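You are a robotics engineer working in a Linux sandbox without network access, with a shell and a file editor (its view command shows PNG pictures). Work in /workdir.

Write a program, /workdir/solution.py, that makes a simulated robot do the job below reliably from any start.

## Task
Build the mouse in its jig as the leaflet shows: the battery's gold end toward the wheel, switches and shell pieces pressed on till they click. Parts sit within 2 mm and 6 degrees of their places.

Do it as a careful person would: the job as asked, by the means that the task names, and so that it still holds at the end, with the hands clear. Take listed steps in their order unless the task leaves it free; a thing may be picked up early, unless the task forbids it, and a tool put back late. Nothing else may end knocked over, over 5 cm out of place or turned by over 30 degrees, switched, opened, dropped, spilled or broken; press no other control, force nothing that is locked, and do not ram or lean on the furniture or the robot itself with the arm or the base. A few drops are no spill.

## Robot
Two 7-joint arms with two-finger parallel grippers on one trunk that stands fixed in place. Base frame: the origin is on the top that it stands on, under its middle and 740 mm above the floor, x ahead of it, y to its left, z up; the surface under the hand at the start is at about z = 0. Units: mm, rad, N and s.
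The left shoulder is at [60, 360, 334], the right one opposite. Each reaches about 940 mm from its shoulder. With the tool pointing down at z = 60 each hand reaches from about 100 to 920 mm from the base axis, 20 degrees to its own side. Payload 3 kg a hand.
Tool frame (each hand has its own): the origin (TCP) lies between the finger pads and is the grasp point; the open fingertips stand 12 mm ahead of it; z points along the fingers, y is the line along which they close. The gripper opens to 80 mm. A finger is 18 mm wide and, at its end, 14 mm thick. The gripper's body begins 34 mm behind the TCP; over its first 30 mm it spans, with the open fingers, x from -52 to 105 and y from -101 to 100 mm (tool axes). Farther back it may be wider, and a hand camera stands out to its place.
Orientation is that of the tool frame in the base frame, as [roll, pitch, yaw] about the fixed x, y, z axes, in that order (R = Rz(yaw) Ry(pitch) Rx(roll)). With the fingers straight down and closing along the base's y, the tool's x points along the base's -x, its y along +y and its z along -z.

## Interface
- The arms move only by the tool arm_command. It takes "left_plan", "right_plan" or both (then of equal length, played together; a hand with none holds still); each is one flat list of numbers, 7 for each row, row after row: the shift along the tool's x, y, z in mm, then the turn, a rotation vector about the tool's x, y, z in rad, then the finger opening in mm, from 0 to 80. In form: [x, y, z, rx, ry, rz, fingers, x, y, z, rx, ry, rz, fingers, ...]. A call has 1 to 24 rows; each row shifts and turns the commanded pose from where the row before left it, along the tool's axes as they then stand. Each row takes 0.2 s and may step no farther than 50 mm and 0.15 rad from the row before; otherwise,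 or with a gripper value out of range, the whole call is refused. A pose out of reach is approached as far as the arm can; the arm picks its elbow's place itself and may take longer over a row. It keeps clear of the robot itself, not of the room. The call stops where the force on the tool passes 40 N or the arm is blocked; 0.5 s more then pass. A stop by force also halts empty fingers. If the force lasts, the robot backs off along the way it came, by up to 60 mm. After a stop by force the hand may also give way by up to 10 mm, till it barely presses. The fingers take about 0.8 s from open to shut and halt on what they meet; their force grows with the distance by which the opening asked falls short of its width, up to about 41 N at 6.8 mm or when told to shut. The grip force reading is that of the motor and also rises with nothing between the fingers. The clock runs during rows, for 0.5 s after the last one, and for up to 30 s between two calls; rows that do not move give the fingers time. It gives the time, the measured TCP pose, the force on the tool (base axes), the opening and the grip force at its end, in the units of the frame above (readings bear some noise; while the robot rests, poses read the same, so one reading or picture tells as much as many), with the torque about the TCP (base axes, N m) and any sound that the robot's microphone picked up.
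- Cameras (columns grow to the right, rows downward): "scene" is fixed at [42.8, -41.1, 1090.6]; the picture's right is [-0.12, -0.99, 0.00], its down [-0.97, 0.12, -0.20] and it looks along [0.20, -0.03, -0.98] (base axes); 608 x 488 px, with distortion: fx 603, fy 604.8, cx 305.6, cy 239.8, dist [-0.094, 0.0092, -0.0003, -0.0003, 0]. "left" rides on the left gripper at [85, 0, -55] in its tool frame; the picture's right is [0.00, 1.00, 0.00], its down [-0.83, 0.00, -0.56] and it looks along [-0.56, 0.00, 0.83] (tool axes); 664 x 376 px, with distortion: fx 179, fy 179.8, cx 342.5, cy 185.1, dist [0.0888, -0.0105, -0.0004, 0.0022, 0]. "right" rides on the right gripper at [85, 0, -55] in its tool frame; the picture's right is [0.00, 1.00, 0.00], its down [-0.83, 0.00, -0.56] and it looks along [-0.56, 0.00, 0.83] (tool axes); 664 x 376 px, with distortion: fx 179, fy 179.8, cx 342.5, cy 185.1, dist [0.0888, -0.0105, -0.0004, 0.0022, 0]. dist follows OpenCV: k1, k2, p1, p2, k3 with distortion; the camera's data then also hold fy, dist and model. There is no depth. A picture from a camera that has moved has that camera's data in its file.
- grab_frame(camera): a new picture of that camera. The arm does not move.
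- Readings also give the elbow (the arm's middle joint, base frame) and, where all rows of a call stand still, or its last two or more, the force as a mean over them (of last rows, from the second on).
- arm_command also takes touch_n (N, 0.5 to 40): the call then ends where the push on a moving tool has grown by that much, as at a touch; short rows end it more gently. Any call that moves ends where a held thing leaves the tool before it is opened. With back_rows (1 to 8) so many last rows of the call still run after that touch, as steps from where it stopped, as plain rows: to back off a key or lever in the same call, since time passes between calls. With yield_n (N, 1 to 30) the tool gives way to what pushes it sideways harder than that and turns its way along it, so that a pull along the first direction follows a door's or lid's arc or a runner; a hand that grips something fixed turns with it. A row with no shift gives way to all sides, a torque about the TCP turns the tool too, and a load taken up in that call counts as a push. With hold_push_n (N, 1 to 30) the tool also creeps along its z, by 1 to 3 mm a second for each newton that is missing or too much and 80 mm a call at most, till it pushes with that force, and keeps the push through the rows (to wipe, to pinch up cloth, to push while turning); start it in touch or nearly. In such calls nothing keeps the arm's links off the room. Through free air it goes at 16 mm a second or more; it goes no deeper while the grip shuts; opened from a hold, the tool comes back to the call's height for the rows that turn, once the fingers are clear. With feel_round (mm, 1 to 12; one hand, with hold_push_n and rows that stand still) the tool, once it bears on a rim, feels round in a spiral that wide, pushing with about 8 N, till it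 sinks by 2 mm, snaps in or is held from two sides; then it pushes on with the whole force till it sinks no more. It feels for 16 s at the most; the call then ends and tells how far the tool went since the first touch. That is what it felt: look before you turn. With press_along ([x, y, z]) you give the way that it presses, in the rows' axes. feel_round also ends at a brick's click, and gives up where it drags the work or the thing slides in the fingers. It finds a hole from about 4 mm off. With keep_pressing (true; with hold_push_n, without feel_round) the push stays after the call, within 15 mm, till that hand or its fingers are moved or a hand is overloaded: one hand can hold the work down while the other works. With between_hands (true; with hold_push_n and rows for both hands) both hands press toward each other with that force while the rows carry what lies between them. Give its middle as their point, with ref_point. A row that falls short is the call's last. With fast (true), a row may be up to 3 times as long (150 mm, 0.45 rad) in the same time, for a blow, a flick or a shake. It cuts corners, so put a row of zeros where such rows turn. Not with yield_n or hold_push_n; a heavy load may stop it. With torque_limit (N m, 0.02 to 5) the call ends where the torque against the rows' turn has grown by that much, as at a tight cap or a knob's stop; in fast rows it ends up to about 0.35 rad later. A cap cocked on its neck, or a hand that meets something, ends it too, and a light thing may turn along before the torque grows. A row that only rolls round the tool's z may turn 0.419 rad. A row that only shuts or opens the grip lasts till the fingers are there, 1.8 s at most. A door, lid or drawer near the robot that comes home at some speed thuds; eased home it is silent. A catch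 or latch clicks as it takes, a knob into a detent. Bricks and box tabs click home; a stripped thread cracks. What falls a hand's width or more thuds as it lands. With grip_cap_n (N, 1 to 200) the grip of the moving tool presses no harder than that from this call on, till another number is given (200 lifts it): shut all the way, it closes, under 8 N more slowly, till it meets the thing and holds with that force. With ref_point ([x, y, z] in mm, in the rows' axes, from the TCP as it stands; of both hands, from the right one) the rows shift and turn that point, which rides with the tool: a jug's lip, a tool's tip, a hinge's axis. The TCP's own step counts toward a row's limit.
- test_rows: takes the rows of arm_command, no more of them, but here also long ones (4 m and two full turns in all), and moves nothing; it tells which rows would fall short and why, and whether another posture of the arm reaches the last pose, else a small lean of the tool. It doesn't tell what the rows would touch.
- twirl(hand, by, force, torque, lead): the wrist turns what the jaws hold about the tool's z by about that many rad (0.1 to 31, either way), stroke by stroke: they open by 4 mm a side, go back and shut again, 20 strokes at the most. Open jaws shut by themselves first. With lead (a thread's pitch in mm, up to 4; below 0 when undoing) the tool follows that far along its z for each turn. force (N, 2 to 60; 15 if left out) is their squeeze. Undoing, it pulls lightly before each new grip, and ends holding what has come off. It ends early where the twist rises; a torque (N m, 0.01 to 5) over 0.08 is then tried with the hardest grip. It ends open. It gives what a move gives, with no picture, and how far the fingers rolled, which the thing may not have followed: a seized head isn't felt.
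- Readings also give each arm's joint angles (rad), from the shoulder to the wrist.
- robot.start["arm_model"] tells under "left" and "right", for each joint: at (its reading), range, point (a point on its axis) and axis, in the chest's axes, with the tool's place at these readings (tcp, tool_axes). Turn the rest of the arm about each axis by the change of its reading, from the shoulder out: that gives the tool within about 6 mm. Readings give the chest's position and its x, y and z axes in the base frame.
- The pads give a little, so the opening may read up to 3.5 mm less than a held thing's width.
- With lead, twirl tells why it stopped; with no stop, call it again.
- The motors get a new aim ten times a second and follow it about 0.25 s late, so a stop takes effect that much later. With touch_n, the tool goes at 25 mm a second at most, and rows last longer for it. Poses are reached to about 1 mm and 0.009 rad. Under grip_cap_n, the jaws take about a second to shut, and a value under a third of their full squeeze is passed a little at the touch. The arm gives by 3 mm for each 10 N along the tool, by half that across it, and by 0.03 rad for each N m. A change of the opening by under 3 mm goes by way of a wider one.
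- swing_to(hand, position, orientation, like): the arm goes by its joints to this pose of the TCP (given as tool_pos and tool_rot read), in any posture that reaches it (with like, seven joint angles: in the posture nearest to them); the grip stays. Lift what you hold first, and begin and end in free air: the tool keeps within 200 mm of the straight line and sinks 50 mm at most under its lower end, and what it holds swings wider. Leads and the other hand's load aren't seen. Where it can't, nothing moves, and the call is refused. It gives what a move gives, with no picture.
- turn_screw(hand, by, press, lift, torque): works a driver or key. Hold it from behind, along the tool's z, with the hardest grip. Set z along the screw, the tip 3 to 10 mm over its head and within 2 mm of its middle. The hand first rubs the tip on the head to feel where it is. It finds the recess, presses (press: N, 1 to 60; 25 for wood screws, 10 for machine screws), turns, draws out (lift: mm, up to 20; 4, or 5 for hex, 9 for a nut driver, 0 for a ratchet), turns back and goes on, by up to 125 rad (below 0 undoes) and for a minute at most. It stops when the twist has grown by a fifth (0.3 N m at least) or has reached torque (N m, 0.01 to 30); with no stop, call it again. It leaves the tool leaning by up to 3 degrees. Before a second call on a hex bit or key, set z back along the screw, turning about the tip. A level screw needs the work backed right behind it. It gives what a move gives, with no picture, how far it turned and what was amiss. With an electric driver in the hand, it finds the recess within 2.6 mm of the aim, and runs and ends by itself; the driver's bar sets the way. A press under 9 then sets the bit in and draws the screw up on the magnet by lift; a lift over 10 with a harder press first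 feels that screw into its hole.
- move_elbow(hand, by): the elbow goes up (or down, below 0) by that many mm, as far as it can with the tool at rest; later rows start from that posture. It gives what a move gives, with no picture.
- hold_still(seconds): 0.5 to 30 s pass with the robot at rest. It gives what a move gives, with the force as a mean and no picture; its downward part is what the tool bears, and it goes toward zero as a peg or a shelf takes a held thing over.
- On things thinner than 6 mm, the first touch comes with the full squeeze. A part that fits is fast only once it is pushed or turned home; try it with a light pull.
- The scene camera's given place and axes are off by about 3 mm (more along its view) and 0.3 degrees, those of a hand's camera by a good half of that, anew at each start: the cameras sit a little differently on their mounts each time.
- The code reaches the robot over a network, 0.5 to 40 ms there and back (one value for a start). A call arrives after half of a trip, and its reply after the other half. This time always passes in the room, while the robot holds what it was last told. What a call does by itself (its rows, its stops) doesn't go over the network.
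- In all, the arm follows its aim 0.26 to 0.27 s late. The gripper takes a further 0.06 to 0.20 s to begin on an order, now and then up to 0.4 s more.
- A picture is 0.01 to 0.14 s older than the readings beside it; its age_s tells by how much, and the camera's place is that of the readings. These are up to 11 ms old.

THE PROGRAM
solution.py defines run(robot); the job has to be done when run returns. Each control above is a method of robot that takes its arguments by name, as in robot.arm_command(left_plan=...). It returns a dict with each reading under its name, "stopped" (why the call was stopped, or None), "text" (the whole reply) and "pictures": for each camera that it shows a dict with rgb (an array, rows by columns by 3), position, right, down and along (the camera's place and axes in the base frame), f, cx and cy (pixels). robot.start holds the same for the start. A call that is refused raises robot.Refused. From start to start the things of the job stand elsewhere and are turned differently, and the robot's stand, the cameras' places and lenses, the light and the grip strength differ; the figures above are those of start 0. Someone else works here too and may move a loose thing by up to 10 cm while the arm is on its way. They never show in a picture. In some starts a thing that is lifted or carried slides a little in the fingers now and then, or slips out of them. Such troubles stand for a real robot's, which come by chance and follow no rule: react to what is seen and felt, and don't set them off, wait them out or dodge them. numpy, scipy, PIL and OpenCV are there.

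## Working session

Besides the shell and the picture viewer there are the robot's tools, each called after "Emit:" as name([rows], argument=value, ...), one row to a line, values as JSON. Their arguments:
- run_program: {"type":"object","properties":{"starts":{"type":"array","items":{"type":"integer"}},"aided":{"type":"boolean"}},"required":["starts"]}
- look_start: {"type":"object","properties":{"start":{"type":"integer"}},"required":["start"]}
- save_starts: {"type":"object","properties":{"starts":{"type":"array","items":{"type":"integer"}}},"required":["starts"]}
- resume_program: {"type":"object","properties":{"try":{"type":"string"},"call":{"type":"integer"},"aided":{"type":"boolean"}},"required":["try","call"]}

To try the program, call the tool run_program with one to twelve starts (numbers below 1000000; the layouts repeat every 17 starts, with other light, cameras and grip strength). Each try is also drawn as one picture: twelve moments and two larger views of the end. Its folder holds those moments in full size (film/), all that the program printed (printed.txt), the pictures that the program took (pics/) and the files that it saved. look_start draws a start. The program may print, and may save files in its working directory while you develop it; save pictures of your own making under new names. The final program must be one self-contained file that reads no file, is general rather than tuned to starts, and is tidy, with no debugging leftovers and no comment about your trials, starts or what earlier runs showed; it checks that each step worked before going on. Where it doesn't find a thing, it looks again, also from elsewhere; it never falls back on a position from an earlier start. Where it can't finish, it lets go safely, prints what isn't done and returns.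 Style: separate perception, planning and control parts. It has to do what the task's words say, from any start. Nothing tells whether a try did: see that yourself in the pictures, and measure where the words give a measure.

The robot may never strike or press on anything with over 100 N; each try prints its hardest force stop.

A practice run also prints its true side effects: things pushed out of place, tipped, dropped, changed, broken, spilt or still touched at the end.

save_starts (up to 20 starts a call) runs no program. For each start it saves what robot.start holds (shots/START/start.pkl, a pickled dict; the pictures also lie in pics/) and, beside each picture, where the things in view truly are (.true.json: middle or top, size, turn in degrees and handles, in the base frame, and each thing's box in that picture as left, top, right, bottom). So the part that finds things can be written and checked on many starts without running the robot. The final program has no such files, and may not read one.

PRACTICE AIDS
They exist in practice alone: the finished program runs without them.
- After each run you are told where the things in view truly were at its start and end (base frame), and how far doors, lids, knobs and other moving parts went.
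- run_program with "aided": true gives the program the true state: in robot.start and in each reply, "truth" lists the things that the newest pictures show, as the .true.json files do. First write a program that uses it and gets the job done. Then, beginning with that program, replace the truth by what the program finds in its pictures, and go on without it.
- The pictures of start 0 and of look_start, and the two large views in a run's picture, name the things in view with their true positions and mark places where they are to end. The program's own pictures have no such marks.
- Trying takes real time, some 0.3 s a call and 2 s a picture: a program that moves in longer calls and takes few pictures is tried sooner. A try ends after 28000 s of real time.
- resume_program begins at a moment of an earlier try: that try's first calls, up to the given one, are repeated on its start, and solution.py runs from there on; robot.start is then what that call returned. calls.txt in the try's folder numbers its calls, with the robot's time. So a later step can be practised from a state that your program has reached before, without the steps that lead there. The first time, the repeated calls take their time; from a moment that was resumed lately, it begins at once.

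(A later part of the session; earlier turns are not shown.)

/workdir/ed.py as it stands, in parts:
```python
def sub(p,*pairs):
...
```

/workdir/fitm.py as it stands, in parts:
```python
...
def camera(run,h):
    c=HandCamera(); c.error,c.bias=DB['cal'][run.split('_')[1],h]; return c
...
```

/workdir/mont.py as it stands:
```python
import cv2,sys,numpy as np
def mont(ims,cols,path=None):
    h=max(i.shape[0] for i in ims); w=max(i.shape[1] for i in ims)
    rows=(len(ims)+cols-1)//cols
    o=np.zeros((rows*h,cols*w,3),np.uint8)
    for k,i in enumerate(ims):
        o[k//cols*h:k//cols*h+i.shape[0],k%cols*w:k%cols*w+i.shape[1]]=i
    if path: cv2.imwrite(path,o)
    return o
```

```bash
cd /workdir && cat src/44_plan.py src/60_arm.py
```

```text
CARRY_HEIGHT = 110.0
RELEASE = 4.0
STAND_OFF = 80.0
PASSING_COST = 2.0
DEAD_END = 12.0


@dataclass(eq=False)
class Approach:
    """How an arm comes to a tool pose: it swings to the start of `path`, then goes straight along it."""
    arm: object
    postures: np.ndarray
    path: list
    cost: float
    width: float = 0.0
    opening: float = 0.0
    grasp: np.ndarray = None


def backed(tool, distance):
    return shifted(tool, -distance * tool[:3, 2])


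def raised(tool, height=CARRY_HEIGHT):
    return shifted(tool, Z * max(height - tool[2, 3], 0))


def way_to_grasp(tool):
    return [raised(backed(tool, 40)), backed(tool, 40), tool]


def way_to_seat(tool):
    return [raised(tool), shifted(tool, 30 * Z), tool]


def leaning(tools):
    return 2.5 * (1 + tools[..., 2, 2])


def cheapest(options):
    best = min(options, key=lambda option: option.cost, default=None)
    return best if best and np.isfinite(best.cost) else None


def least(costs, count):
    order = np.argsort(costs)[:count]
    return order[np.isfinite(costs[order])]


def camera_tools(target, distance, directions, prices):
    """Tool poses whose camera sees the target from the given directions, and their costs."""
    cameras = np.array([pose(tool_axes(-d, np.cross(d, Z)), target + distance * d) for d in directions])
    aims = np.array([pose(turn(X * up) @ turn(Y * aside)) for up, aside in ((-0.3, 0), (-0.3, 0.55), (-0.3, -0.55), (0.05, 0), (-0.5, 0))])
    tools = cameras[:, None, None] @ np.array(spins(Z, 12))[:, None] @ aims @ inverse(CAMERA_MOUNT)
    return tools.reshape(-1, 4, 4), (np.repeat(prices, 12)[:, None] + (0, 0.1, 0.1, 0.15, 0.3)).ravel()


class Hole:
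    """Where a seat may lie round its expected place, given where the part has failed to go in."""

    def __init__(self):
        self.places = lattice(0.1, 2, 2, 0)
        self.belief = (1 + np.square(self.places).sum(1) / 0.5) ** -2.5
        self.overlap = np.exp(-np.square(self.places[:, None] - self.places).sum(-1) / 0.2)

    def likeliest(self):
        return self.places[(self.overlap @ self.belief).argmax()]

    def missed(self, place):
        self.belief *= 1 - 0.9 * np.exp(-np.square(self.places - place)[:, :2].sum(1) / 0.15)


class Planner:
    """Chooses grasps, passes between the hands, and places to look from."""

    def __init__(self, bench, arms):
        self.bench, self.arms = bench, arms
        self.random = np.random.default_rng(1)
        self.seat_grasps = functools.cache(self.seat_grasps)

    @staticmethod
    def approaches(arm, paths, costs, others=None):
        if not len(paths):
            return []
        postures, strains = arm.reach.postures([path[::-1] for path in paths], others, arm.joints)
        return [Approach(arm, track[::-1], path, cost + strain)
                for track, path, cost, strain in zip(postures, paths, costs, strains)]

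    def hand_clearance(self, tools):
        """How far the hand stays from the room and from a safe height over all loose parts."""
        balls = apply_each(tools, HAND_BALLS[:, :3])
        return (np.minimum(self.bench.room.distance(balls), balls[..., 2] - LOOSE_TOP) - HAND_BALLS[:, 3]).min(1)

    def seat_grasps(self, step):
        """For each arm, the grasps with which it can set the part in its place."""
        grasps, twins = grasps_of(step.kind), np.array(step.kind.symmetries)
        tools = (self.bench.goal(step, step.drop) @ twins[:, None] @ grasps.poses).reshape(-1, 4, 4)
        number = np.tile(np.arange(len(grasps.costs)), len(twins))
        costs = self.bench.crowding(tools, grasps.widths[number] + RELEASE, self.bench.loose)
        costs += grasps.costs[number] + leaning(tools)
        chosen, result = least(costs, 90), {}
        for arm in self.arms:
            best = np.full(len(grasps.costs), np.inf)
            options = self.approaches(arm, [way_to_seat(tool) for tool in tools[chosen]], costs[chosen])
            np.minimum.at(best, number[chosen], [option.cost for option in options])
            result[arm] = Grasps(grasps.poses, grasps.widths, best)
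        return result

    def pick_options(self, find):
        """All free ways to grasp a loose part: tool poses, numbers of the grasps, openings and costs."""
        grasps, twins = grasps_of(find.kind), np.array(find.kind.symmetries)
        tools = (find.pose @ twins[:, None] @ grasps.poses).reshape(-1, 4, 4)
        number = np.tile(np.arange(len(grasps.costs)), len(twins))
        openings = grasps.widths[number] + RELEASE
        costs = self.bench.crowding(tools, openings, [find]) + 0.4
        free = np.flatnonzero(np.isfinite(costs))
        wide = self.bench.crowding(tools[free], openings[free] + RELEASE, [find])
        openings[free] += RELEASE * (wide < costs[free])
        costs = np.minimum(wide, costs[free]) + grasps.costs[number[free]] + 0.6 * leaning(tools[free])
        return tools[free], number[free], openings[free], costs

    def picks(self, arm, find, options, extra, count):
        tools, number, openings, costs = options
        grasps, chosen = grasps_of(find.kind), least(costs + extra, 3 * count)
        for distance in (5, 11, 20):
            chosen = chosen[np.isfinite(self.bench.crowding(tools[chosen] @ pose(None, -distance * Z), openings[chosen], [find]))]
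        chosen = chosen[:count]
        found = self.approaches(arm, [way_to_grasp(tool) for tool in tools[chosen]], (costs + extra)[chosen])
        for approach, i in zip(found, chosen):
            approach.width, approach.opening = grasps.widths[number[i]], openings[i]
            approach.grasp = inverse(find.pose) @ tools[i]
        return [approach for approach in found if np.isfinite(approach.cost)]

    def pick(self, find, step):
        """The best way to pick a part up so that it can be seated, at once or by the other hand."""
        options, seats = self.pick_options(find), self.seat_grasps(step)
        found = [pick for arm in self.arms for pick in self.picks(arm, find, options, seats[arm].costs[options[1]], 30)]
        if not found or cheapest(found).cost > 5:
            grasps, numbers = grasps_of(find.kind), list(dict.fromkeys(options[1][np.argsort(options[3])]))
            for arm in self.arms:
                onward = np.full(len(grasps.costs), DEAD_END)
                for i in numbers[:260]:
                    onward[i] = self.takings(arm, grasps.poses[i], grasps.widths[i], step).costs.min(initial=DEAD_END)
                found += self.picks(arm, find, options, PASSING_COST + onward[options[1]], 40)
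        return cheapest(found)

    def takings(self, giver, grasp, width, step):
        """The grasps with which the other hand can take a held part over and then seat it."""
        seats, twins = self.seat_grasps(step)[giver.other], np.array(step.kind.symmetries)
        seats = seats[least(seats.costs, max(8, 80 // len(twins)))]
        poses = (twins[:, None] @ seats.poses).reshape(-1, 4, 4)
        widths, costs = np.tile(seats.widths, len(twins)), np.tile(seats.costs, len(twins))
        for taken in np.unique(widths):
            fingers, rest = gaps_between_hands(inverse(grasp) @ poses[widths == taken], width + RELEASE, taken + 1.5 * RELEASE)
            costs[widths == taken] += crowding(fingers - 0.4, rest)
        return Grasps(poses, widths, costs)

    def seating(self, arm, step):
        """How the arm brings a part that it holds to where it may be let go."""
        goal = self.bench.goal(step, step.drop)
        tools = goal @ np.array(step.kind.symmetries) @ inverse(arm.held.pose)
        costs = self.bench.crowding(tools, arm.width + RELEASE, slack=0.7) + leaning(tools)
        chosen = least(costs, 12)
        return cheapest(self.approaches(arm, [way_to_seat(tool) for tool in tools[chosen]], costs[chosen]))

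    def pressing(self, step):
        """How to bring a shut hand's tips onto a part, right over its foot."""
        goal = self.bench.goal(step)
        skin, foot = apply(goal, step.kind.shape.skin), apply(goal, step.foot)
        tools, costs = [], []
        for spin, shift in itertools.product(spins(Z, 4), lattice(1.5, 15, 15, 0)):
            tool = pose((goal @ spin)[:3, :3] @ DOWN, foot + shift)
            local = apply(inverse(tool), skin)
            under = np.flatnonzero((np.abs(local[:, :2]) < (8, 14)).all(1))
            if len(under):
                first = skin[under[local[under, 2] < local[under, 2].min() + 0.4]]
                tools.append(tool @ pose(None, Z * (local[under, 2].min() - TIP)))
                costs.append(0.3 * np.linalg.norm((first.mean(0) - foot)[:2]) + 0.03 * np.linalg.norm(shift))
        tools = np.array(tools)
        costs = costs + self.bench.crowding(tools, 0, slack=0.7)
        chosen = least(costs, 20)
        return cheapest([option for arm in self.arms for option in self.approaches(
            arm, [way_to_seat(tool) for tool in tools[chosen]], costs[chosen] + 0.001 * np.linalg.norm(foot - arm.pose[:3, 3]))])

    def laying(self, arm, step):
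        """How to lay a held part on a free spot of the board so that it can then be grasped better."""
        kind, found = step.kind, []
        spot = self.bench.free_spot()
        for up in kind.rests + kind.shape.rests:
            parts = np.array([lying(kind, up, heading, spot) for heading in np.arange(24) * np.pi / 12])
            twins = (parts[:, None] @ np.array(kind.symmetries)).reshape(-1, 4, 4)
            tools = pose(None, Z) @ twins @ inverse(arm.held.pose)
            costs = self.bench.crowding(tools, arm.width + RELEASE, slack=0.7) + 0.5 * leaning(tools)
            chosen = least(costs, 30)
            lay = cheapest(self.approaches(arm, [way_to_seat(tool) for tool in tools[chosen]], costs[chosen]))
            if lay:
                pick = self.pick(Find(kind, shifted(lay.path[-1], -Z) @ arm.held.pose), step)
                lay.cost += (pick.cost if pick else 3 * DEAD_END) + self.random.uniform(0, 1)
                found.append(lay)
        return cheapest(found)

    def rendezvous(self, holder, guest_tool):
        """Approaches that bring the holder's hand, and the other hand to a pose in its tool frame, together."""
        own = np.tile(np.eye(4), (4000, 1, 1))
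        own[:, :3, :3] = Rotation.random(len(own), self.random).as_matrix()
        places = self.random.uniform((70, 20, 75), (130, 140, 160), (len(own), 3))
        places[::2, 0] *= -1
        own[:, :3, 3] = apply(self.bench.jig, places)
        tools, costs = {holder: own, holder.other: own @ guest_tool}, 0.006 * places[:, 2]
        for arm, tool in tools.items():
            room = np.minimum(self.hand_clearance(tool), self.hand_clearance(tool @ pose(None, -STAND_OFF * Z)))
            easy = unit((0.25, -np.sign(arm.kin.shoulder[1]), -1))
            costs += np.where(room > 15, 1 - tool[:, :3, 2] @ easy, np.inf)
        chosen = least(costs, 40)
        pairs = zip(*(self.approaches(arm, [[backed(t, STAND_OFF), backed(t, 40), t] for t in tool[chosen]], costs[chosen] / 4)
                      for arm, tool in tools.items()))
        for hold, visit in sorted(pairs, key=lambda pair: pair[0].cost + pair[1].cost):
            if hold.cost + visit.cost < 4 and all(
                    a.arm.reach.clearance(a.postures, b.arm.kin.balls(b.postures[-1])[0], hand=False).min() > 0
                    for a, b in ((hold, visit), (visit, hold))):
                return hold, visit
        return None

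    def meeting(self, giver, step):
        """Where the hands meet to pass a part on: the giver's approach and the taker's, or None."""
        takings = self.takings(giver, inverse(giver.held.pose), giver.width, step)
        for i in least(takings.costs, 6):
            pair = self.rendezvous(giver, giver.held.pose @ takings.poses[i])
            if pair:
                take = pair[1]
                take.width, take.opening, take.grasp = takings.widths[i], takings.widths[i] + 1.5 * RELEASE, takings.poses[i]
                return pair
        return None

    def inspection(self, holder):
        """How to show a held part to the other hand's camera: the holder's approach and the viewer's, or None."""
        held, shape = holder.held, holder.held.kind.shape
        rays = apply(held.pose, thinned(shape.skin, shape.radius / 3))[:, None, None] + ASPECTS[:, None] * np.geomspace(2, 100, 14)[:, None]
        hidden = np.any([box_distance(rays, *box) < 0 for box in hand_boxes(holder.width + 1)], axis=(0, 3)).mean(0)
        prices = 3 * hidden + 3 * np.square(ASPECTS @ unit(CAMERA_MOUNT[:3, 3] - held.centre))
        tools, costs = camera_tools(held.centre, 78 + shape.radius, ASPECTS, prices)
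        chosen = least(costs + np.square(tools[:, 2, 2] + 0.2), 600)
        gaps = gaps_between_hands(tools[chosen], holder.width, holder.other.width)
        for i in chosen[np.minimum(*gaps) > 18][:40:5]:
            pair = self.rendezvous(holder, tools[i])
            if pair:
                return pair
        return None

    def viewpoint(self, target, distance, merit):
        """How to bring a camera to look at the target; `merit` gives a cost for each direction from the target."""
        directions = ASPECTS[ASPECTS[:, 2] > 0.25]
        tools, costs = map(np.concatenate, zip(*(camera_tools(target, distance + further, directions, merit(directions) + further / 70)
                                                 for further in (0, 35, 80))))
        costs = np.where(self.hand_clearance(tools) > 14, costs + 0.2 * leaning(tools), np.inf)
        costs += np.exp(-(self.bench.room.distance(apply_each(tools, HAND_BALLS[:, :3])) - HAND_BALLS[:, 3]).min(1) / 25)
        found = []
        for arm in self.arms:
            own = costs + 0.1 * np.linalg.norm(turn_vector(tools[:, :3, :3] @ arm.pose[:3, :3].T), axis=1)
            own += 0.001 * np.linalg.norm(target - arm.pose[:3, 3])
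            chosen = least(own, 2500)
            for batch in (chosen[:16], chosen[16:200:4], chosen[200:900:10], chosen[900::20]):
                if len(batch) and not (found and cheapest(found).cost < own[batch[0]] + 0.5):
                    options = self.approaches(arm, [[tool] for tool in tools[batch]], own[batch])
                    found += [option for option in options if np.isfinite(option.cost)]
        return cheapest(found)
# =============================================================================
# CONTROL: moving the arms
# =============================================================================

class Setback(Exception):
    """A step did not work; it may be tried again."""


class Arm:
    """One arm with its gripper and camera."""

    def __init__(self, robot, side, readings, room):
        self.robot, self.side, self.readings = robot, side, readings
        self.kin = Kinematics(readings["arm_model"][side], np.array(readings["chest position"]))
        self.reach = Reach(self.kin, room)
        self.other = None
        self.aim = self.pose
        self.opening = min(80.0, self.width)
        self.camera = HandCamera()
        self.held = None
        self.clicked = False

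    def read(self, name):
        return np.array(self.readings[f"{self.side}_{name}"], float)

    @property
    def pose(self):
        return pose(Rotation.from_euler("xyz", self.read("tool_rot")).as_matrix(), self.read("tool_pos"))

    @property
    def joints(self):
        return self.read("joint angles")

    @property
    def width(self):
        return float(self.read("grip_width"))

    @property
    def force(self):
        return self.read("contact_force")

    @property
    def balls(self):
        return self.kin.balls(self.joints)[0]

    def call(self, control, **arguments):
        reply = getattr(self.robot, control)(**arguments)
        self.readings.update(reply)
        self.clicked |= any(sound in str(reply.get("heard")) for sound in ("snap", "click"))
        if self.held and "left the tool" in (reply["stopped"] or ""):
            self.held, self.aim = None, self.pose
            raise Setback("it slipped out of the fingers")
        return reply

    def rows(self, targets, step):
        rows, at = [], self.aim
        for target in targets:
            shift = target[:3, 3] - at[:3, 3]
            twist = turn_vector(at[:3, :3].T @ target[:3, :3])
            count = int(max(np.linalg.norm(shift) / step, np.linalg.norm(twist) / 0.14)) + 1
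            for i in range(count):
                axes = at[:3, :3] @ turn(twist * i / count)
                rows.append([*(axes.T @ shift / count), *(twist / count), self.opening])
            at = target
        return rows

    def move(self, *targets, step=45.0, rest=0, **options):
        """Goes straight through the targets and returns why it stopped early, or None."""
        rows = self.rows(targets, step) + [[0] * 6 + [self.opening]] * rest
        self.aim = targets[-1].copy() if targets else self.aim
        for first in range(0, len(rows), 24):
            plan = [float(v) for row in rows[first:first + 24] for v in row]
            reply = self.call("arm_command", **{f"{self.side}_plan": plan}, **options)
            stopped = reply["stopped"] or ("out of reach" if "out of reach" in reply["text"] else None)
            if stopped or "hold_push_n" in options or "yield_n" in options:
                self.aim = self.pose
            if stopped:
                return stopped
        return None

    def travel(self, *targets, **options):
        stopped = self.move(*targets, **options)
        if stopped:
            self.reach.refused.append(self.joints)
            raise Setback(f"the {self.side} arm stopped on its way: {stopped}")

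    def set_fingers(self, opening, force=None):
        self.opening = float(np.clip(opening, 0, 80))
        self.move(rest=2, **({"grip_cap_n": force} if force else {}))

    def release(self):
        self.held = None
        self.set_fingers(self.width + RELEASE + 1)

    def swing_straight(self, joints, target):
        """Goes by the joints to a posture; where that is refused, the tool traces the same way."""
        try:
            reply = self.call("swing_to", hand=self.side, position=target[:3, 3].tolist(), like=joints.tolist(),
                              orientation=Rotation.from_matrix(target[:3, :3]).as_euler("xyz").tolist())
        except self.robot.Refused:
            between = np.linspace(self.joints, joints, 3 + int(np.abs(joints - self.joints).max() / 0.12))[1:-1]
            self.reach.refused.append(joints)
            self.travel(*self.kin.forward(between)[0], target, rest=1)
            self.reach.refused.pop()
            return
        self.aim = self.pose if reply["stopped"] else target.copy()
        if reply["stopped"]:
            raise Setback(f"the {self.side} arm stopped in a swing: {reply['stopped']}")

    def swing(self, joints, target):
        """Goes by the joints to a posture, round whatever is in the way."""
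        way = self.reach.way(self.joints, joints, self.other.balls)
        if way is None:
            self.reach.refused.append(joints)
            raise Setback(f"the {self.side} arm finds no free way")
        for via in way[:-1]:
            self.swing_straight(via, self.kin.forward(via)[0][0])
        self.swing_straight(joints, target)

    def park(self):
        """Waits beside the work board, out of the other arm's way."""
        target = pose(DOWN, self.kin.shoulder * (1, 1, 0) + (340, np.sign(self.kin.shoulder[1]) * 80, 330))
        if separation(self.pose, target)[0] > 20:
            self.swing(self.reach.postures([[target]])[0][0, 0], target)

    def follow(self, approach, stages=None):
        self.swing(approach.postures[0], approach.path[0])
        if approach.path[1:stages]:
            self.travel(*approach.path[1:stages], rest=1)

    def glide(self, target):
        """Goes a short way by the joints, which ends more exactly than a straight move."""
        self.swing_straight(self.kin.solve(target, [self.joints], 8, relax=False)[0][0], target)

    def shot(self):
        data = self.robot.grab_frame(camera=self.side)["pictures"][self.side]
        hands = {arm.side: (hand_shape(arm.width), arm.pose) for arm in (self, self.other)}
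        return {**data, "side": self.side, "tool": self.pose, "hands": hands}

    def picture(self):
        return self.camera.picture(self.shot())
```

```bash
cd /workdir && cat src/62_builder.py lib.py drv.py dev_a.py ed.py fv.py lg.py
```

```text
# The hand's heading and lean, and where the jig then lies in the tool frame.
CALIBRATION_VIEWS = ((0.3, -0.3, ((55, 100, 79), (95, 0, 79), (55, -100, 79))),
                     (-1.3, 0, ((0, 0, 79), (50, 0, 137), (20, 60, 97))),
                     (-2.8, -0.3, ((55, 100, 79), (95, 0, 79), (55, -100, 79), (20, 0, 79))))


def other_side(*seen_from):
    """A cost for view directions that prefers a clear angle to those seen from already."""
    return lambda directions: sum(3 * np.square(np.arccos(np.clip(directions @ unit(d), -1, 1)) - 1) for d in seen_from)


class Builder:
    def __init__(self, robot):
        readings = dict(robot.start)
        chest = np.array(readings["chest position"])
        room = Room([readings["arm_model"][side]["point"][0] + chest for side in ("left", "right")])
        self.arms = left, right = [Arm(robot, side, readings, room) for side in ("left", "right")]
        left.other, right.other = right, left
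        self.bench = Bench(room)
        self.planner = Planner(self.bench, self.arms)

    def clear_view(self):
        for arm in self.arms:
            high = raised(pose(DOWN, arm.pose[:3, 3]), 340)
            arm.move(high, shifted(high, X * min(450 - high[0, 3], 0)))
        for arm in sorted(self.arms, key=lambda arm: -arm.pose[1, 3] * np.sign(arm.kin.shoulder[1])):
            arm.park()

    def calibrate(self, arm):
        shots, side = [], np.sign(arm.kin.shoulder[1])
        for heading, lean, places in CALIBRATION_VIEWS:
            rotation = turn(Z * side * heading) @ turn(Y * lean) @ DOWN
            tools = np.array([raised(pose(rotation, self.bench.jig[:3, 3] - rotation @ place), 85) for place in places])
            for tool in tools[self.planner.hand_clearance(tools) > 10]:
                approach = cheapest(self.planner.approaches(arm, [[tool]], [0], arm.other.balls))
                if approach:
                    arm.follow(approach)
                    shots.append(arm.shot())
        jig, sightings = arm.camera.calibrate(shots, self.bench.jig)
        self.bench.set_jig(jig)
        return sightings

    def look(self, target, merit, distance):
        for attempt in range(4):
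            approach = self.planner.viewpoint(target, distance, merit)
            try:
                if approach:
                    approach.arm.other.park()
                    approach.arm.follow(approach)
                    return approach.arm.picture()
            except Setback as e:
                print('  !!', e, approach.postures)
                continue
        raise Setback("no camera can be brought there")

    def look_twice(self, target, distance=105):
        above = self.look(target, lambda directions: 4 * (1 - directions[:, 2]), distance)
        return [above, self.look(target, other_side(above.pose[:3, 3] - target), distance)]

    def locate(self, kind, point):
        pictures = self.look_twice(point)
        ground = np.r_[point[:2], self.bench.level(point)]
        if kind is WHEEL:
            return find_near(kind, pictures, self.bench.jig @ WHEEL_STAND, self.bench.things(self.bench.loose))
        return find_lying(kind, pictures, ground, 8, self.bench.things(self.bench.loose))

    def pick(self, find, step):
        approach = self.planner.pick(find, step)
        if approach is None:
            raise Setback("there is no room to grasp it")
        arm, tool = approach.arm, approach.path[-1]
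        arm.other.park()
        arm.opening = approach.opening
        arm.follow(approach, 2)
        tool = shifted(tool, Z * max(0.3 - self.bench.finger_height(tool[None], approach.opening)[0], 0))
        picture = arm.picture()
        again = find_near(find.kind, [picture], find.pose, self.bench.things([find]), sway=(0, 0, 0.1), leeway=TIGHT)
        print('  again', round(again.quality, 2), round(drift(again, find, picture.pose), 2), 'cost', round(approach.cost, 1))
        if again.evidence < 0.15 * find.evidence or drift(again, find, picture.pose) > 1.5:
            arm.travel(approach.path[0])
            raise Setback("it is no longer where it was seen")
        if not self.grasp(arm, tool, approach, find):
            arm.travel(*approach.path[1::-1], step=20)
            raise Setback("the fingers missed it")
        self.bench.loose.remove(find)
        arm.travel(shifted(tool, 20 * Z), raised(tool), step=20)
        return arm

    @staticmethod
    def grasp(arm, tool, approach, find):
        """Closes the fingers on a part at a tool pose close ahead, and tells whether they hold it."""
        arm.travel(backed(tool, 15), rest=2)
        arm.glide(backed(tool, 12))
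        arm.glide(tool)
        if np.linalg.norm(arm.force) > 8:
            print('  bumped', arm.force)
            arm.reach.refused.append(arm.joints)
            return False
        arm.set_fingers(0, GRIP)
        print('  grasp', arm.side, dstr(arm.pose, tool), 'width', arm.width, 'of', round(approach.width, 1), arm.force)
        if abs(arm.width - approach.width + 1) > 2.5 or arm.width < 0.3:
            arm.set_fingers(approach.opening)
            return False
        error = apply(inverse(tool), arm.pose[:3, 3]) * (1, 0, 1)
        arm.held = Find(find.kind, shifted(inverse(tool) @ find.pose, -error))
        return True

    def find_held(self, arm, pictures):
        leeway = (2, 0.5, 2, 0.01, 0.1, 0.01) if len(pictures) > 1 else TIGHT
        find = find_near(arm.held.kind, pictures, arm.held.pose, self.bench.things(), arm.side, (4, 2, 4), (0.1, 0.4, 0.1), leeway)
        print('  held', len(pictures), dstr(find.pose, arm.held.pose, find.kind.shape.centre), round(find.evidence), round(find.quality, 2), arm.width)
        return find

    def has_slid(self, arm):
        return drift(self.find_held(arm, [arm.picture()]), arm.held, arm.camera.mount) > 0.7

    def meet(self, hold, visit, stages=None):
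        visit.arm.park()
        hold.arm.swing(hold.postures[-1], hold.path[-1])
        visit.arm.follow(visit, stages)

    def inspect(self, arm):
        """Measures with both hands' cameras how the part lies in the fingers."""
        self.meet(*needed(self.planner.inspection(arm), "it cannot be shown to the other hand"))
        arm.held = self.find_held(arm, [arm.picture(), arm.other.picture()])
        arm.other.travel(backed(arm.other.aim, STAND_OFF))

    def pass_on(self, give, take):
        giver, taker = give.arm, take.arm
        taker.opening = take.opening
        self.meet(give, take, 2)
        giver.held = self.find_held(giver, [giver.picture(), taker.picture()])
        part = Find(giver.held.kind, giver.pose @ giver.held.pose)
        if not self.grasp(taker, part.pose @ take.grasp, take, part):
            taker.travel(backed(taker.aim, 20), backed(taker.aim, STAND_OFF), step=20)
            raise Setback("the other hand missed it")
        giver.release()
        giver.travel(backed(giver.aim, 20), backed(giver.aim, STAND_OFF), step=20)
        return taker

    def lay_down(self, arm, step):
        lay = needed(self.planner.laying(arm, step), "it cannot be laid down")
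        arm.other.park()
        arm.follow(lay, 1)
        arm.travel(shifted(lay.path[-1], 6 * Z), rest=1)
        arm.move(shifted(lay.path[-1], -3 * Z), step=0.8, touch_n=2)
        place = apply(arm.pose, arm.held.centre)
        arm.release()
        arm.travel(backed(arm.aim, 20), raised(backed(arm.aim, 20)), step=15)
        return place

    def fetch(self, step):
        """Gets the part into a hand, held so that it can be seated; gives that hand's way to the seat."""
        arm = next((arm for arm in self.arms if arm.held), None)
        doubtful = arm is not None
        for _ in range(6):
            arm = arm or self.pick(self.locate(step.kind), step)
            if doubtful or self.has_slid(arm):
                self.inspect(arm)
            approach = self.planner.seating(arm, step)
            if approach:
                return approach
            meeting = self.planner.meeting(arm, step)
            if meeting:
                arm, doubtful = self.pass_on(*meeting), True
            else:
                self.examine(self.lay_down(arm, step), [step.kind])
                arm, doubtful = None, False
        raise Setback("no grasp was found with which it can be seated")

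    def seat(self, step, approach):
        arm = approach.arm
        goal = twin_nearest(step.kind, self.bench.goal(step), approach.path[-1] @ arm.held.pose)
        arm.other.park()
        arm.follow(approach, 1)
        arm.travel(shifted(goal, Z * (step.lead + 8)) @ inverse(arm.held.pose), rest=1)
        print('  hover', LOG.n, arm.side, pstr(inverse(arm.held.pose)))
        if self.has_slid(arm):
            raise Setback("it slid in the fingers")
        arm.clicked = False
        self.insert(arm, step, goal)
        if step.clicks and not arm.clicked:
            arm.move(shifted(goal, -6 * Z) @ inverse(arm.held.pose), step=0.7, touch_n=12)
            print('   push', dstr(arm.pose @ arm.held.pose, goal, step.foot), arm.clicked)
        arm.release()
        arm.travel(shifted(arm.aim, 20 * Z), step=8)
        arm.travel(raised(arm.aim))
        return arm.clicked

    def insert(self, arm, step, goal):
        """Lowers the part till it touches, again and again round the place, till it sinks into its seat."""
        tool, target = goal @ inverse(arm.held.pose), apply(goal, step.foot)
        hole, error = Hole(), np.zeros(3)
        for attempt in range(12):
            aim = hole.likeliest() - error
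            arm.glide(shifted(tool, aim + Z * (step.lead + 1.5)))
            arm.move(shifted(tool, aim + Z * (step.drop - 1.5)), step=0.7, touch_n=min(4 + 2 * attempt, 8))
            foot = apply(arm.pose @ arm.held.pose, step.foot) - target
            print('   poke', foot @ self.bench.base[:3, :3], arm.clicked, arm.width)
            if arm.clicked or foot[2] < max(step.lead - 2, (step.lead + step.drop) / 2):
                return
            hole.missed(foot)
            error += 0.4 * ((foot - aim) * (1, 1, 0) - error)
        raise Setback("it did not go into its seat")

    def press(self, step):
        """Presses a seated part home with the shut fingers, and tells whether it clicked."""
        approach = needed(self.planner.pressing(step), "there is no room to press it")
        arm, tool = approach.arm, approach.path[-1]
        arm.other.park()
        arm.opening, arm.clicked = 0.0, False
        arm.follow(approach, 1)
        arm.travel(shifted(tool, Z * (step.lead + 2)), rest=2)
        arm.move(shifted(tool, -6 * Z), step=0.9, touch_n=12)
        print('   press', dstr(arm.pose, tool), arm.clicked, apply(inverse(self.bench.base), tool[:3, 3]))
        arm.travel(approach.path[0])
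        return arm.clicked

    def check(self, step):
        """Finds the base, which has some play in the jig, and the part in it."""
        goal = self.bench.goal(step)
        pictures = self.look_twice((apply(goal, step.kind.shape.centre) + self.bench.base[:3, 3]) / 2, 110)
        flat = (1, 1, 0.01, 1e-4, 1e-4, 0.03)
        others = self.bench.things()[1:] + [(step.kind.shape, goal)]
        base = find_near(BASE, pictures, self.bench.base, others, reach=(3.5, 3.5, 0), sway=(0, 0, 0), leeway=flat)
        moved = base.pose @ inverse(self.bench.base)
        self.bench.base = base.pose
        for find in self.bench.fitted.values():
            find.pose = moved @ find.pose
        find = find_near(step.kind, pictures, moved @ goal, self.bench.things())
        print('  base', pstr(inverse(self.bench.jig) @ base.pose), round(base.quality, 2), 'placed', dstr(inverse(base.pose) @ find.pose, inverse(base.pose) @ moved @ goal, step.kind.shape.centre), round(find.quality, 2))
        return find

    def fit(self, step):
        clicked = self.seat(step, self.fetch(step))
        if step.clicks and not clicked:
            self.check(step)
            self.press(step)
        self.bench.fitted[step] = self.check(step)

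    def recover(self):
        """Brings both hands into free air."""
        for arm in sorted(self.arms, key=lambda arm: arm.held is not None):
            arm.aim = arm.pose
            if separation(arm.pose, arm.other.pose)[0] < STAND_OFF:
                arm.move(backed(arm.aim, STAND_OFF), step=20)
            elif arm.pose[2, 3] < CARRY_HEIGHT - 5:
                arm.move(raised(arm.aim), step=15)


def needed(plan, complaint):
    if plan is None:
        raise Setback(complaint)
    return plan


GRIP = 25
"""dev: loads all src parts into one namespace"""
import os
for _v in('OMP_NUM_THREADS','OPENBLAS_NUM_THREADS'): os.environ[_v]='1'
import glob as _g, pickle, time, sys
for _f in sorted(_g.glob('/workdir/src/*.py')):
    exec(compile(open(_f).read(),_f,'exec'),globals())
np.set_printoptions(precision=2,suppress=True,linewidth=170)
from mont import mont
MR=turn(-Z*np.pi/2)
LOG=None
class Logged:
    """wraps the robot, logs all calls"""
    def __init__(s,robot):
        global LOG; LOG=s
        s._r=robot; s.start=robot.start; s.Refused=robot.Refused; s.n=0; s.truth={}; s.f=open('log.pkl','wb'); s.t0=time.time(); s.fits=0
        pickle.dump({k:v for k,v in s.start.items() if k!='pictures'},open('start.pkl','wb'))
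    def __getattr__(s,name):
        def f(**kw):
            t=time.time()
            try: r=getattr(s._r,name)(**kw)
            except s.Refused as e:
                print('  REFUSED',s.n,name,e,*[np.array(kw[k]) for k in('hand','position','like') if k in kw]); raise
            s.n+=1
            pickle.dump((name,kw,{k:v for k,v in r.items() if k!='pictures'},time.time()-t),s.f); s.f.flush()
            s.last=r
            return r
        return f
def read_log(run):
    f=open(f'/workdir/runs/{run}/log.pkl','rb'); o=[]
    try:
        while 1: o.append(pickle.load(f))
    except EOFError: return o
def overlay(v,shape,T,px=360,g=.7,edges=True):
    k=px/v.size; im=cv2.resize((255*(np.clip(v.rgb,0,255)/255)**g).astype(np.uint8)[...,::-1],(px,px),interpolation=cv2.INTER_CUBIC).copy()
    if edges:
        o=v.outline(shape,T,max(.5,5/k/v.scale))
        for p in (o.pixels+.5)*k-.5: cv2.circle(im,tuple(np.int32(p*16)),8,(0,255,255),-1,cv2.LINE_AA,4)
    return im
def make_arms(robot):
    rd=dict(robot.start)
    room=Room([np.array(rd['arm_model'][h]['point'][0])+rd['chest position'] for h in('left','right')])
    L,R=[Arm(robot,h,rd,room) for h in('left','right')]; L.other=R; R.other=L
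    return L,R,room
TRUE={'sensor lens':LENS,'mouse circuit board':CIRCUIT,'red microswitch':SWITCH,'scroll wheel':WHEEL,'mouse battery':BATTERY,'steel weight':WEIGHT,'orange speed key':KEY,'nose strip':NOSE,'left mouse button':LEFT_BUTTON,'right mouse button':RIGHT_BUTTON,'teal palm cover':COVER}
def pstr(T): return f'{T[:3,3].round(2)} {np.degrees(turn_vector(T[:3,:3])).round(1)}'
def dstr(a,b,p=np.zeros(3)): return f'{(apply(a,p)-apply(b,p)).round(2)} {np.degrees(difference(a,b)[1]).round(1)}'
def pack(p):
    q=Picture.__new__(Picture); q.__dict__.update(p.__dict__); q.rgb=cv2.imencode('.png',p.rgb.astype(np.uint8))[1]; q.open=None; return q
def unpack(q):
    q.rgb=cv2.imdecode(q.rgb,1).astype(np.float32); q.open=np.ones(q.rgb.shape[:2],np.float32); return q
_best_fit=best_fit; _views_of=views_of; LASTV=None; TAG=['']
def views_of(*a,**k):
    global LASTV; LASTV=(a,k); return _views_of(*a,**k)
def best_fit(kind,views,*a,**k):
    f=_best_fit(kind,views,*a,**k); f.views=None
    if kind is BASE: return f
    global TILES
    TILES=[overlay(v,kind.shape,f.pose,300) for v in views]
    cv2.putText(TILES[0],f'{LOG.n if LOG else 0} {TAG[0]} {kind.name} e{f.evidence:.0f} q{f.quality:.2f}',(2,14),0,.45,(255,255,255))
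    if LOG:
        LOG.fits+=1; os.makedirs('fit',exist_ok=True); mont(TILES,len(TILES),f'fit/{LOG.n:04d}_{LOG.fits:03d}.jpg')
    return f
_picture=HandCamera.picture
def _pic(self,data):
    p=_picture(self,data); p.call=data.get('call')
    if LOG and p.call:
        os.makedirs('cam',exist_ok=True); pickle.dump((p.pose,data['side'],data['widths'],{k:v[1] for k,v in data['hands'].items()},{k:v for k,v in data.items() if k not in('rgb','hands')}),open(f'cam/{p.call}.pkl','wb'))
    return p
HandCamera.picture=_pic
_shot=Arm.shot
def _sh(self):
    d=_shot(self); d.update(call=LOG.n,side=self.side,widths={a.side:a.width for a in(self,self.other)}); return d
Arm.shot=_sh
@functools.cache
def pic_files(run):
    calls=[int(l.split()[0]) for l in open(f'/workdir/runs/{run}/calls.txt') if 'grab_frame' in l]
    files=sorted((f for f in _g.glob(f'/workdir/runs/{run}/pics/*.png') if '/000_' not in f),key=lambda f:int(f.split('/')[-1].split('_')[0]))
    return dict(zip(calls[::-1],files[::-1]))
def load_pic(run,call):
    T,side,w,h,d=pickle.load(open(f'/workdir/runs/{run}/cam/{call}.pkl','rb'))
    d['rgb']=cv2.imread(pic_files(run)[call])[...,::-1]; d['hands']={k:(hand_shape(w[k]),h[k]) for k in h}
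    p=Picture(d,T); p.call=call; p.data=d; return p
"""dev driver"""
from lib import *
import lib, traceback
def dump(b):
    K=lambda f:f and (KINDS.index(f.kind),f.pose)
    pickle.dump(dict(jig=b.bench.jig,base=b.bench.base,loose=[K(f) for f in b.bench.loose],fitted={STEPS.index(s):K(f) for s,f in b.bench.fitted.items()},arms=[(a.camera.error,a.camera.bias,a.aim,a.opening,K(a.held)) for a in b.arms]),open(f'state_{lib.LOG.n}.pkl','wb'))
def restore(b,run,call):
    s=pickle.load(open(f'/workdir/runs/{run}/state_{call}.pkl','rb')); F=lambda k:k and Find(KINDS[k[0]],k[1])
    b.bench.set_jig(s['jig']); b.bench.base=s.get('base',s['jig']); b.bench.loose=[F(k) for k in s['loose']]; b.bench.fitted={STEPS[i]:F(k) for i,k in s['fitted'].items()}
    for a,v in zip(b.arms,s['arms']): a.camera.error,a.camera.bias,a.aim,a.opening=v[:4]; a.held=F(v[4])
def from_truth(b,truth):
    w=np.array([t for t in truth if 'wheel' in t['name']][0]['centre'])-(5,85,14)
    b.bench.set_jig(pose(MR,w))
    for t in truth:
        if t['name'] in TRUE:
            k=TRUE[t['name']]; c=np.array(t['centre']); up=min(k.rests+k.shape.rests,key=lambda u:abs(u[2]-np.cos(np.radians(t.get('tilt',0))))) if k is not BATTERY else Z
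            b.bench.loose.append(Find(k,lying(k,up,0,np.r_[c[:2],b.bench.level(c)]) if k is not WHEEL else b.bench.jig@WHEEL_STAND))
def true_of(b,kind):
    return [(apply(inverse(b.bench.jig),t['centre']).round(1),t['yaw'],t.get('tilt')) for t in lib.LOG.last.get('truth') or [] if TRUE.get(t['name']) is kind]
class Fake:
    Refused=RuntimeError
    def __init__(s,run,call):
        s.start=pickle.load(open(f'/workdir/runs/{run}/start.pkl','rb'))
        for n,kw,r,t in read_log(run)[:call]: s.start.update(r)
def offline(run,call,state):
    b=Builder(Fake(run,call)); restore(b,run,state); return b
import sys; sys.path.insert(0,'/workdir')
from drv import *
RES=('021_start10',358)
class Aided(Builder):
    def examine(b,*a): pass
    def locate(b,kind):
        for a in b.arms: a.park()
        c=[np.array(t['centre']) for t in lib.LOG.grab_frame(camera='scene')['truth'] if TRUE.get(t['name']) is kind and np.linalg.norm(t['centre']-b.bench.jig[:3,3])>50]
        old=[f for f in b.bench.loose if f.kind is kind]; c=(c+[f.centre for f in old])[0]
        if old: b.bench.loose.remove(min(old,key=lambda f:np.linalg.norm(f.centre-c)))
        f=Builder.locate(b,kind,c); b.bench.loose.append(f); print('  found',f.centre-c,round(f.quality,2)); return f
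def run(robot):
    robot=Logged(robot); b=Aided(robot)
    if RES: restore(b,*RES); robot.n=RES[1]
    else:
        b.clear_view()
        from_truth(b,robot.grab_frame(camera='scene')['truth'])
        for a in b.arms: print(b.calibrate(a),pstr(b.bench.jig)); a.park()
    for step in STEPS:
        for attempt in range(3):
            if step in b.bench.fitted: break
            if attempt==2: return
            dump(b); print(robot.n,step.kind.name)
            try: b.fit(step); print('  true',true_of(b,step.kind))
            except Setback as e: print('!!',robot.n,e); b.recover()
def sub(p,*pairs):
    import glob
    p=p if p.endswith('.py') else glob.glob(f'/workdir/src/{p}*')[0]
    s=open(p).read()
    for a,b in zip(pairs[::2],pairs[1::2]):
        if isinstance(a,tuple):
            i=s.index(a[0]); j=s.index(a[1],i) if a[1] else len(s); s=s[:i]+b+s[j:]
        else:
            assert a in s,(p,a); s=s.replace(a,b)
    open(p,'w').write(s)
import sys,glob,cv2
from mont import mont
run=glob.glob(f'/workdir/runs/{sys.argv[1]}*')[0]; a,b=int(sys.argv[2]),int(sys.argv[3])
T=[]
for f in sorted(glob.glob(run+'/fit/*')):
    if a<=int(f.split('/')[-1][:4])<=b:
        im=cv2.imread(f); T+=[im[:,i:i+300] for i in range(0,im.shape[1],300)]
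px=int(sys.argv[4]) if len(sys.argv)>4 else 300
mont([cv2.resize(t,(px,px),interpolation=cv2.INTER_AREA) for t in T],min(len(T),1200//px),'/workdir/v/a.jpg'); print(len(T))
from drv import *
import glob
run=glob.glob(f'/workdir/runs/{sys.argv[1]}*')[0].split('/')[-1]; a,b=int(sys.argv[2]),int(sys.argv[3])
L=read_log(run); n0=len(open(f'runs/{run}/calls.txt').readlines())-len(L)
for i,(n,kw,r,t) in enumerate(L,n0+1):
    if a<=i<=b and n!='grab_frame':
        h=kw.get('hand') or ('left' if 'left_plan' in kw else 'right'); R=Rotation.from_euler('xyz',r[h+'_tool_rot']).as_matrix()
        f=lambda v,d=1:'('+' '.join(f'{x:.{d}f}' for x in v)+')'
        print(i,n[:3],h[0],'%.0fs'%r['time'],f(r[h+'_tool_pos']),'z'+f(R[:,2],2),'y'+f(R[:,1],2),'F'+f(r[h+'_contact_force'],0),'w',r[h+'_grip_width'],f(r[h+'_joint angles']) if len(sys.argv)>4 else '',(r['stopped'] or '')[20:70],r.get('heard') or '')
```

```bash
cd /workdir && python - <<'E'
from ed import sub
sub('62',"arm.camera.mount) > 0.7","arm.camera.mount) > 1.2")
sub('dev_a.py',"RES=('021_start10',358)","RES=('023_start10',450)")
E
cp dev_a.py solution.py; ls runs/023_start10
```

```text
calls.txt
cam
film
film.png
fit
log.pkl
pics
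printed.txt
solution.py
start.pkl
state_358.pkl
state_409.pkl
state_450.pkl
```

Emit:
resume_program(try="023_start10", call=450, aided=true)

```text
start 10: the program ran to its end; ended at 1010 s after 219 calls; force stops 0; side effects: ms right is still touched; picture: runs/024_start10/film.png
truly, at the start (base frame, mm): sensor lens middle [305.0, 186.0, 20.0], turned -19.0 degrees; mouse circuit board middle [363.0, 220.0, 21.0], turned -105.0 degrees; steel weight middle [255.0, -208.0, 19.0], turned -88.0 degrees; steel weight middle [125.0, 1.0, 7.0], turned -61.0 degrees; scroll wheel middle [255.0, 50.0, 26.0], turned -90.0 degrees; mouse battery middle [404.0, -127.0, 19.0], turned 101.0 degrees; red microswitch middle [146.0, 183.0, 17.0], turned -112.0 degrees; red microswitch middle [398.0, 87.0, 17.0], turned -4.0 degrees; nose strip middle [305.0, -324.0, 16.0], turned -23.0 degrees; orange speed key middle [346.0, -62.0, 16.0], turned -131.0 degrees; left mouse button middle [264.0, 263.0, 20.0], turned -131.0 degrees; right mouse button middle [359.0, -200.0, 20.0], turned 59.0 degrees; teal palm cover middle [410.0, -25.0, 28.0], turned -146.0 degrees; mouse leaflet middle [577.0, -55.0, 133.0], turned -89.0 degrees; brown work board middle [300.0, -35.0, 15.0], turned -90.0 degrees; grey mouse base middle [250.0, -35.0, 19.0], turned -90.0 degrees
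truly, at the end (base frame, mm): sensor lens middle [261.0, -36.0, 22.0], turned -91.0 degrees; mouse circuit board middle [275.0, -36.0, 30.0], turned -90.0 degrees; steel weight middle [226.0, -19.0, 22.0], turned -58.0 degrees; steel weight middle [226.0, -52.0, 22.0], turned -103.0 degrees; scroll wheel middle [283.0, -37.0, 37.0], turned -90.0 degrees; mouse battery middle [225.0, -35.0, 22.0], turned -91.0 degrees; red microswitch middle [287.0, -49.0, 27.0], turned -91.0 degrees; nose strip middle [301.0, -36.0, 27.0], turned -88.0 degrees; orange speed key middle [263.0, -36.0, 37.0], turned -90.0 degrees; left mouse button middle [280.0, -19.0, 33.0], turned -90.0 degrees; right mouse button middle [360.0, -130.0, 132.0], turned 37.0 degrees; teal palm cover middle [410.0, -25.0, 28.0], turned -146.0 degrees; mouse leaflet middle [577.0, -55.0, 133.0], turned -89.0 degrees; brown work board middle [300.0, -35.0, 15.0], turned -90.0 degrees; grey mouse base middle [250.0, -36.0, 19.0], turned -91.0 degrees
-0.23 -0.43] [ 0.1 -0.2  0.2] width 8.8 of 9.4 [-0.5 -0.1 -0.2]
  held 1 [-0.39 -0.02 -0.56] [ 0.   0.9 -0.2] 2 0.03 8.8
  held 2 [-1.81  0.04 -1.82] [0.1 7.2 0.1] 16 0.27 8.8
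  grasp right [-0.02 -0.22  0.45] [-0.  -0.   0.2] width 8.8 of 9.4 [ 0.   0.9 -0.4]
  held 2 [ 0.45  0.09 -0.15] [-0.3 -0.8  0. ] 24 0.42 8.8
  hover 550 right [-0.02 53.25 32.34] [-118.6 -118.8  -16.2]
  held 1 [-0.14  0.08 -0.12] [ 0.3 -0.2 -0. ] 12 0.22 8.8
   poke [ 0.1   0.41 -0.02] True 8.8
  base [ 0.11 -0.73 -0.03] [0.  0.  0.9] 0.39 placed [ 0.34 -0.17 -0.37] [ 2.3 -3.7  3.9] 0.39
  true [(array([-0.9, 51.1, 15. ]), -89.0, 0)]
561 left button
  found [ 0.35 -0.44  0.15] 0.6
  again 0.63 0.28 cost 3.7
  grasp right [-0.36 -0.19  0.13] [ 0.1 -0.1 -0.2] width 9.1 of 10.0 [ 0.3 -0.5  0.6]
  held 1 [0.06 0.32 0.19] [ 0.3  0.1 -0.2] 94 0.39 9.1
  held 2 [0.33 0.22 0.11] [0.5 0.3 0.1] 61 0.31 9.0
  REFUSED 586 swing_to it found no way there; nothing moved left [351.98 107.68 137.44] [ 0.24  0.17  0.07  2.6   1.21  1.19 -2.53]
  grasp left [-0.58 -0.38  0.66] [ 0.1 -0.1 -0. ] width 54.1 of 56.0 [ 1.   0.4 -0.1]
  REFUSED 591 swing_to it found no way there; nothing moved left [372.33  42.02 146.22] [0.72 0.02 0.06 2.64 2.09 0.43 1.05]
  held 2 [-0.35  0.31  0.19] [-0.4 -0.7 -0. ] 96 0.45 54.1
  hover 601 left [-20.84  32.05  22.5 ] [ -34.8 -175.8    0.4]
  held 1 [-0.06 -0.06  0.14] [0.2 0.2 0.1] 54 0.35 54.1
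   poke [0.22 0.69 3.45] False 54.1
   push [ 1.01 -1.    0.42] [-0.4 -0.  -0.2] False
  base [ 0.21 -0.77 -0.03] [ 0.  -0.  -0.3] 0.36 placed [0.05 1.11 1.76] [-0.4  0.5 -0.2] 0.53
   press [-0.23 -0.24  0.92] [-0.2  0.3 -0.3] True [-27.05  24.96  45.7 ]
  base [ 0.64 -0.24 -0.03] [ 0.  -0.  -0.7] 0.28 placed [-0.05 -0.18 -0.22] [-0.1  0.8  0.1] 0.73
  true [(array([-15.9,  30.1,  21. ]), -90.0, 0)]
623 right button
  found [-0.02 -0.16  0.17] 0.7
  again 0.64 0.09 cost 4.0
  grasp left [-0.08 -0.23  0.06] [ 0.1 -0.1  0.1] width 9.1 of 10.0 [-0.3 -0.1  0.4]
  held 1 [-0.11 -0.04 -0.07] [-0.3 -1.3  0.7] 72 0.44 9.1
  held 2 [ 0.24 -0.43 -0.17] [-1.9 -4.6  1.5] 31 0.18 9.1
  grasp right [0.37 0.24 0.02] [-0.  -0.   0.2] width 54.1 of 56.0 [0.2 0.  0. ]
  REFUSED 651 swing_to it found no way there; nothing moved right [ 315.63 -133.46  154.4 ] [ 0.14  0.28 -0.    2.61  1.17  1.56  1.04]
  held 2 [ 1.04 -0.96 -0.27] [ 1.1 -1.5  0.8] 89 0.41 54.1
!! 658 it cannot be laid down
658 right button
  held 2 [ 0.53  0.24 -0.19] [ 1.6 -1.5  1.4] 102 0.44 54.1
!! 665 it cannot be laid down
```

```bash
cd /workdir && head -40 runs/024_start10/printed.txt; python fv.py 024 450 670 200
```

```text
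450 speed key
!! 452 it slipped out of the fingers
452 speed key
  found [ 0.25 -0.55  0.11] 0.68
  again 0.55 0.18 cost 3.9
  grasp right [-0.38  0.03  0.39] [ 0.1 -0.2  0.1] width 1.2 of 2.1 [-0.1  0.4  0.2]
  held 1 [0.01 0.29 0.03] [0.1 0.1 0.2] 3 0.1 1.2
  held 2 [0.95 0.42 0.28] [ 0.1 -1.2 -0. ] 21 0.39 1.2
  grasp left [ 0.03  0.14 -0.13] [-0.2  0.  -0.1] width 8.8 of 9.0 [-0.8 -0.2 -0.8]
  REFUSED 482 swing_to it found no way there; nothing moved left [ 374.43 -114.81  102.5 ] [0.76 0.5  0.02 2.12 1.32 0.95 1.26]
  held 2 [ 0.79  0.11 -0.65] [-0.4  0.8  0.1] 48 0.59 8.8
  hover 493 left [ 0.02 -5.42 33.4 ] [127.  127.1  -1.3]
  held 1 [-0.01 -0.02 -0.03] [-0.1 -0.1 -0.1] 29 0.33 8.8
   poke [0.46 0.26 7.73] False 8.8
   poke [-0.14  0.06  7.73] False 8.8
   poke [ 0.66 -0.04  7.63] False 8.8
   poke [-0.51 -0.43 -0.37] True 8.8
  base [-0.15 -0.66 -0.03] [0.  0.  0.7] 0.36 placed [-0.06 -0.86  0.26] [ 0.1  0.6 -0.5] 0.6
  true [(array([-0.9, 14.1, 25. ]), -90.0, 0)]
510 nose strip
  found [-0.73  0.61 -1.05] 0.24
  again 0.16 0.27 cost 4.7
  grasp left [-0.43 -0.23 -0.43] [ 0.1 -0.2  0.2] width 8.8 of 9.4 [-0.5 -0.1 -0.2]
  held 1 [-0.39 -0.02 -0.56] [ 0.   0.9 -0.2] 2 0.03 8.8
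  held 2 [-1.81  0.04 -1.82] [0.1 7.2 0.1] 16 0.27 8.8
  grasp right [-0.02 -0.22  0.45] [-0.  -0.   0.2] width 8.8 of 9.4 [ 0.   0.9 -0.4]
  held 2 [ 0.45  0.09 -0.15] [-0.3 -0.8  0. ] 24 0.42 8.8
  hover 550 right [-0.02 53.25 32.34] [-118.6 -118.8  -16.2]
  held 1 [-0.14  0.08 -0.12] [ 0.3 -0.2 -0. ] 12 0.22 8.8
   poke [ 0.1   0.41 -0.02] True 8.8
  base [ 0.11 -0.73 -0.03] [0.  0.  0.9] 0.39 placed [ 0.34 -0.17 -0.37] [ 2.3 -3.7  3.9] 0.39
  true [(array([-0.9, 51.1, 15. ]), -89.0, 0)]
561 left button
  found [ 0.35 -0.44  0.15] 0.6
  again 0.63 0.28 cost 3.7
  grasp right [-0.36 -0.19  0.13] [ 0.1 -0.1 -0.2] width 9.1 of 10.0 [ 0.3 -0.5  0.6]
  held 1 [0.06 0.32 0.19] [ 0.3  0.1 -0.2] 94 0.39 9.1
  held 2 [0.33 0.22 0.11] [0.5 0.3 0.1] 61 0.31 9.0
  REFUSED 586 swing_to it found no way there; nothing moved left [351.98 107.68 137.44] [ 0.24  0.17  0.07  2.6   1.21  1.19 -2.53]
  grasp left [-0.58 -0.38  0.66] [ 0.1 -0.1 -0. ] width 54.1 of 56.0 [ 1.   0.4 -0.1]
45
```

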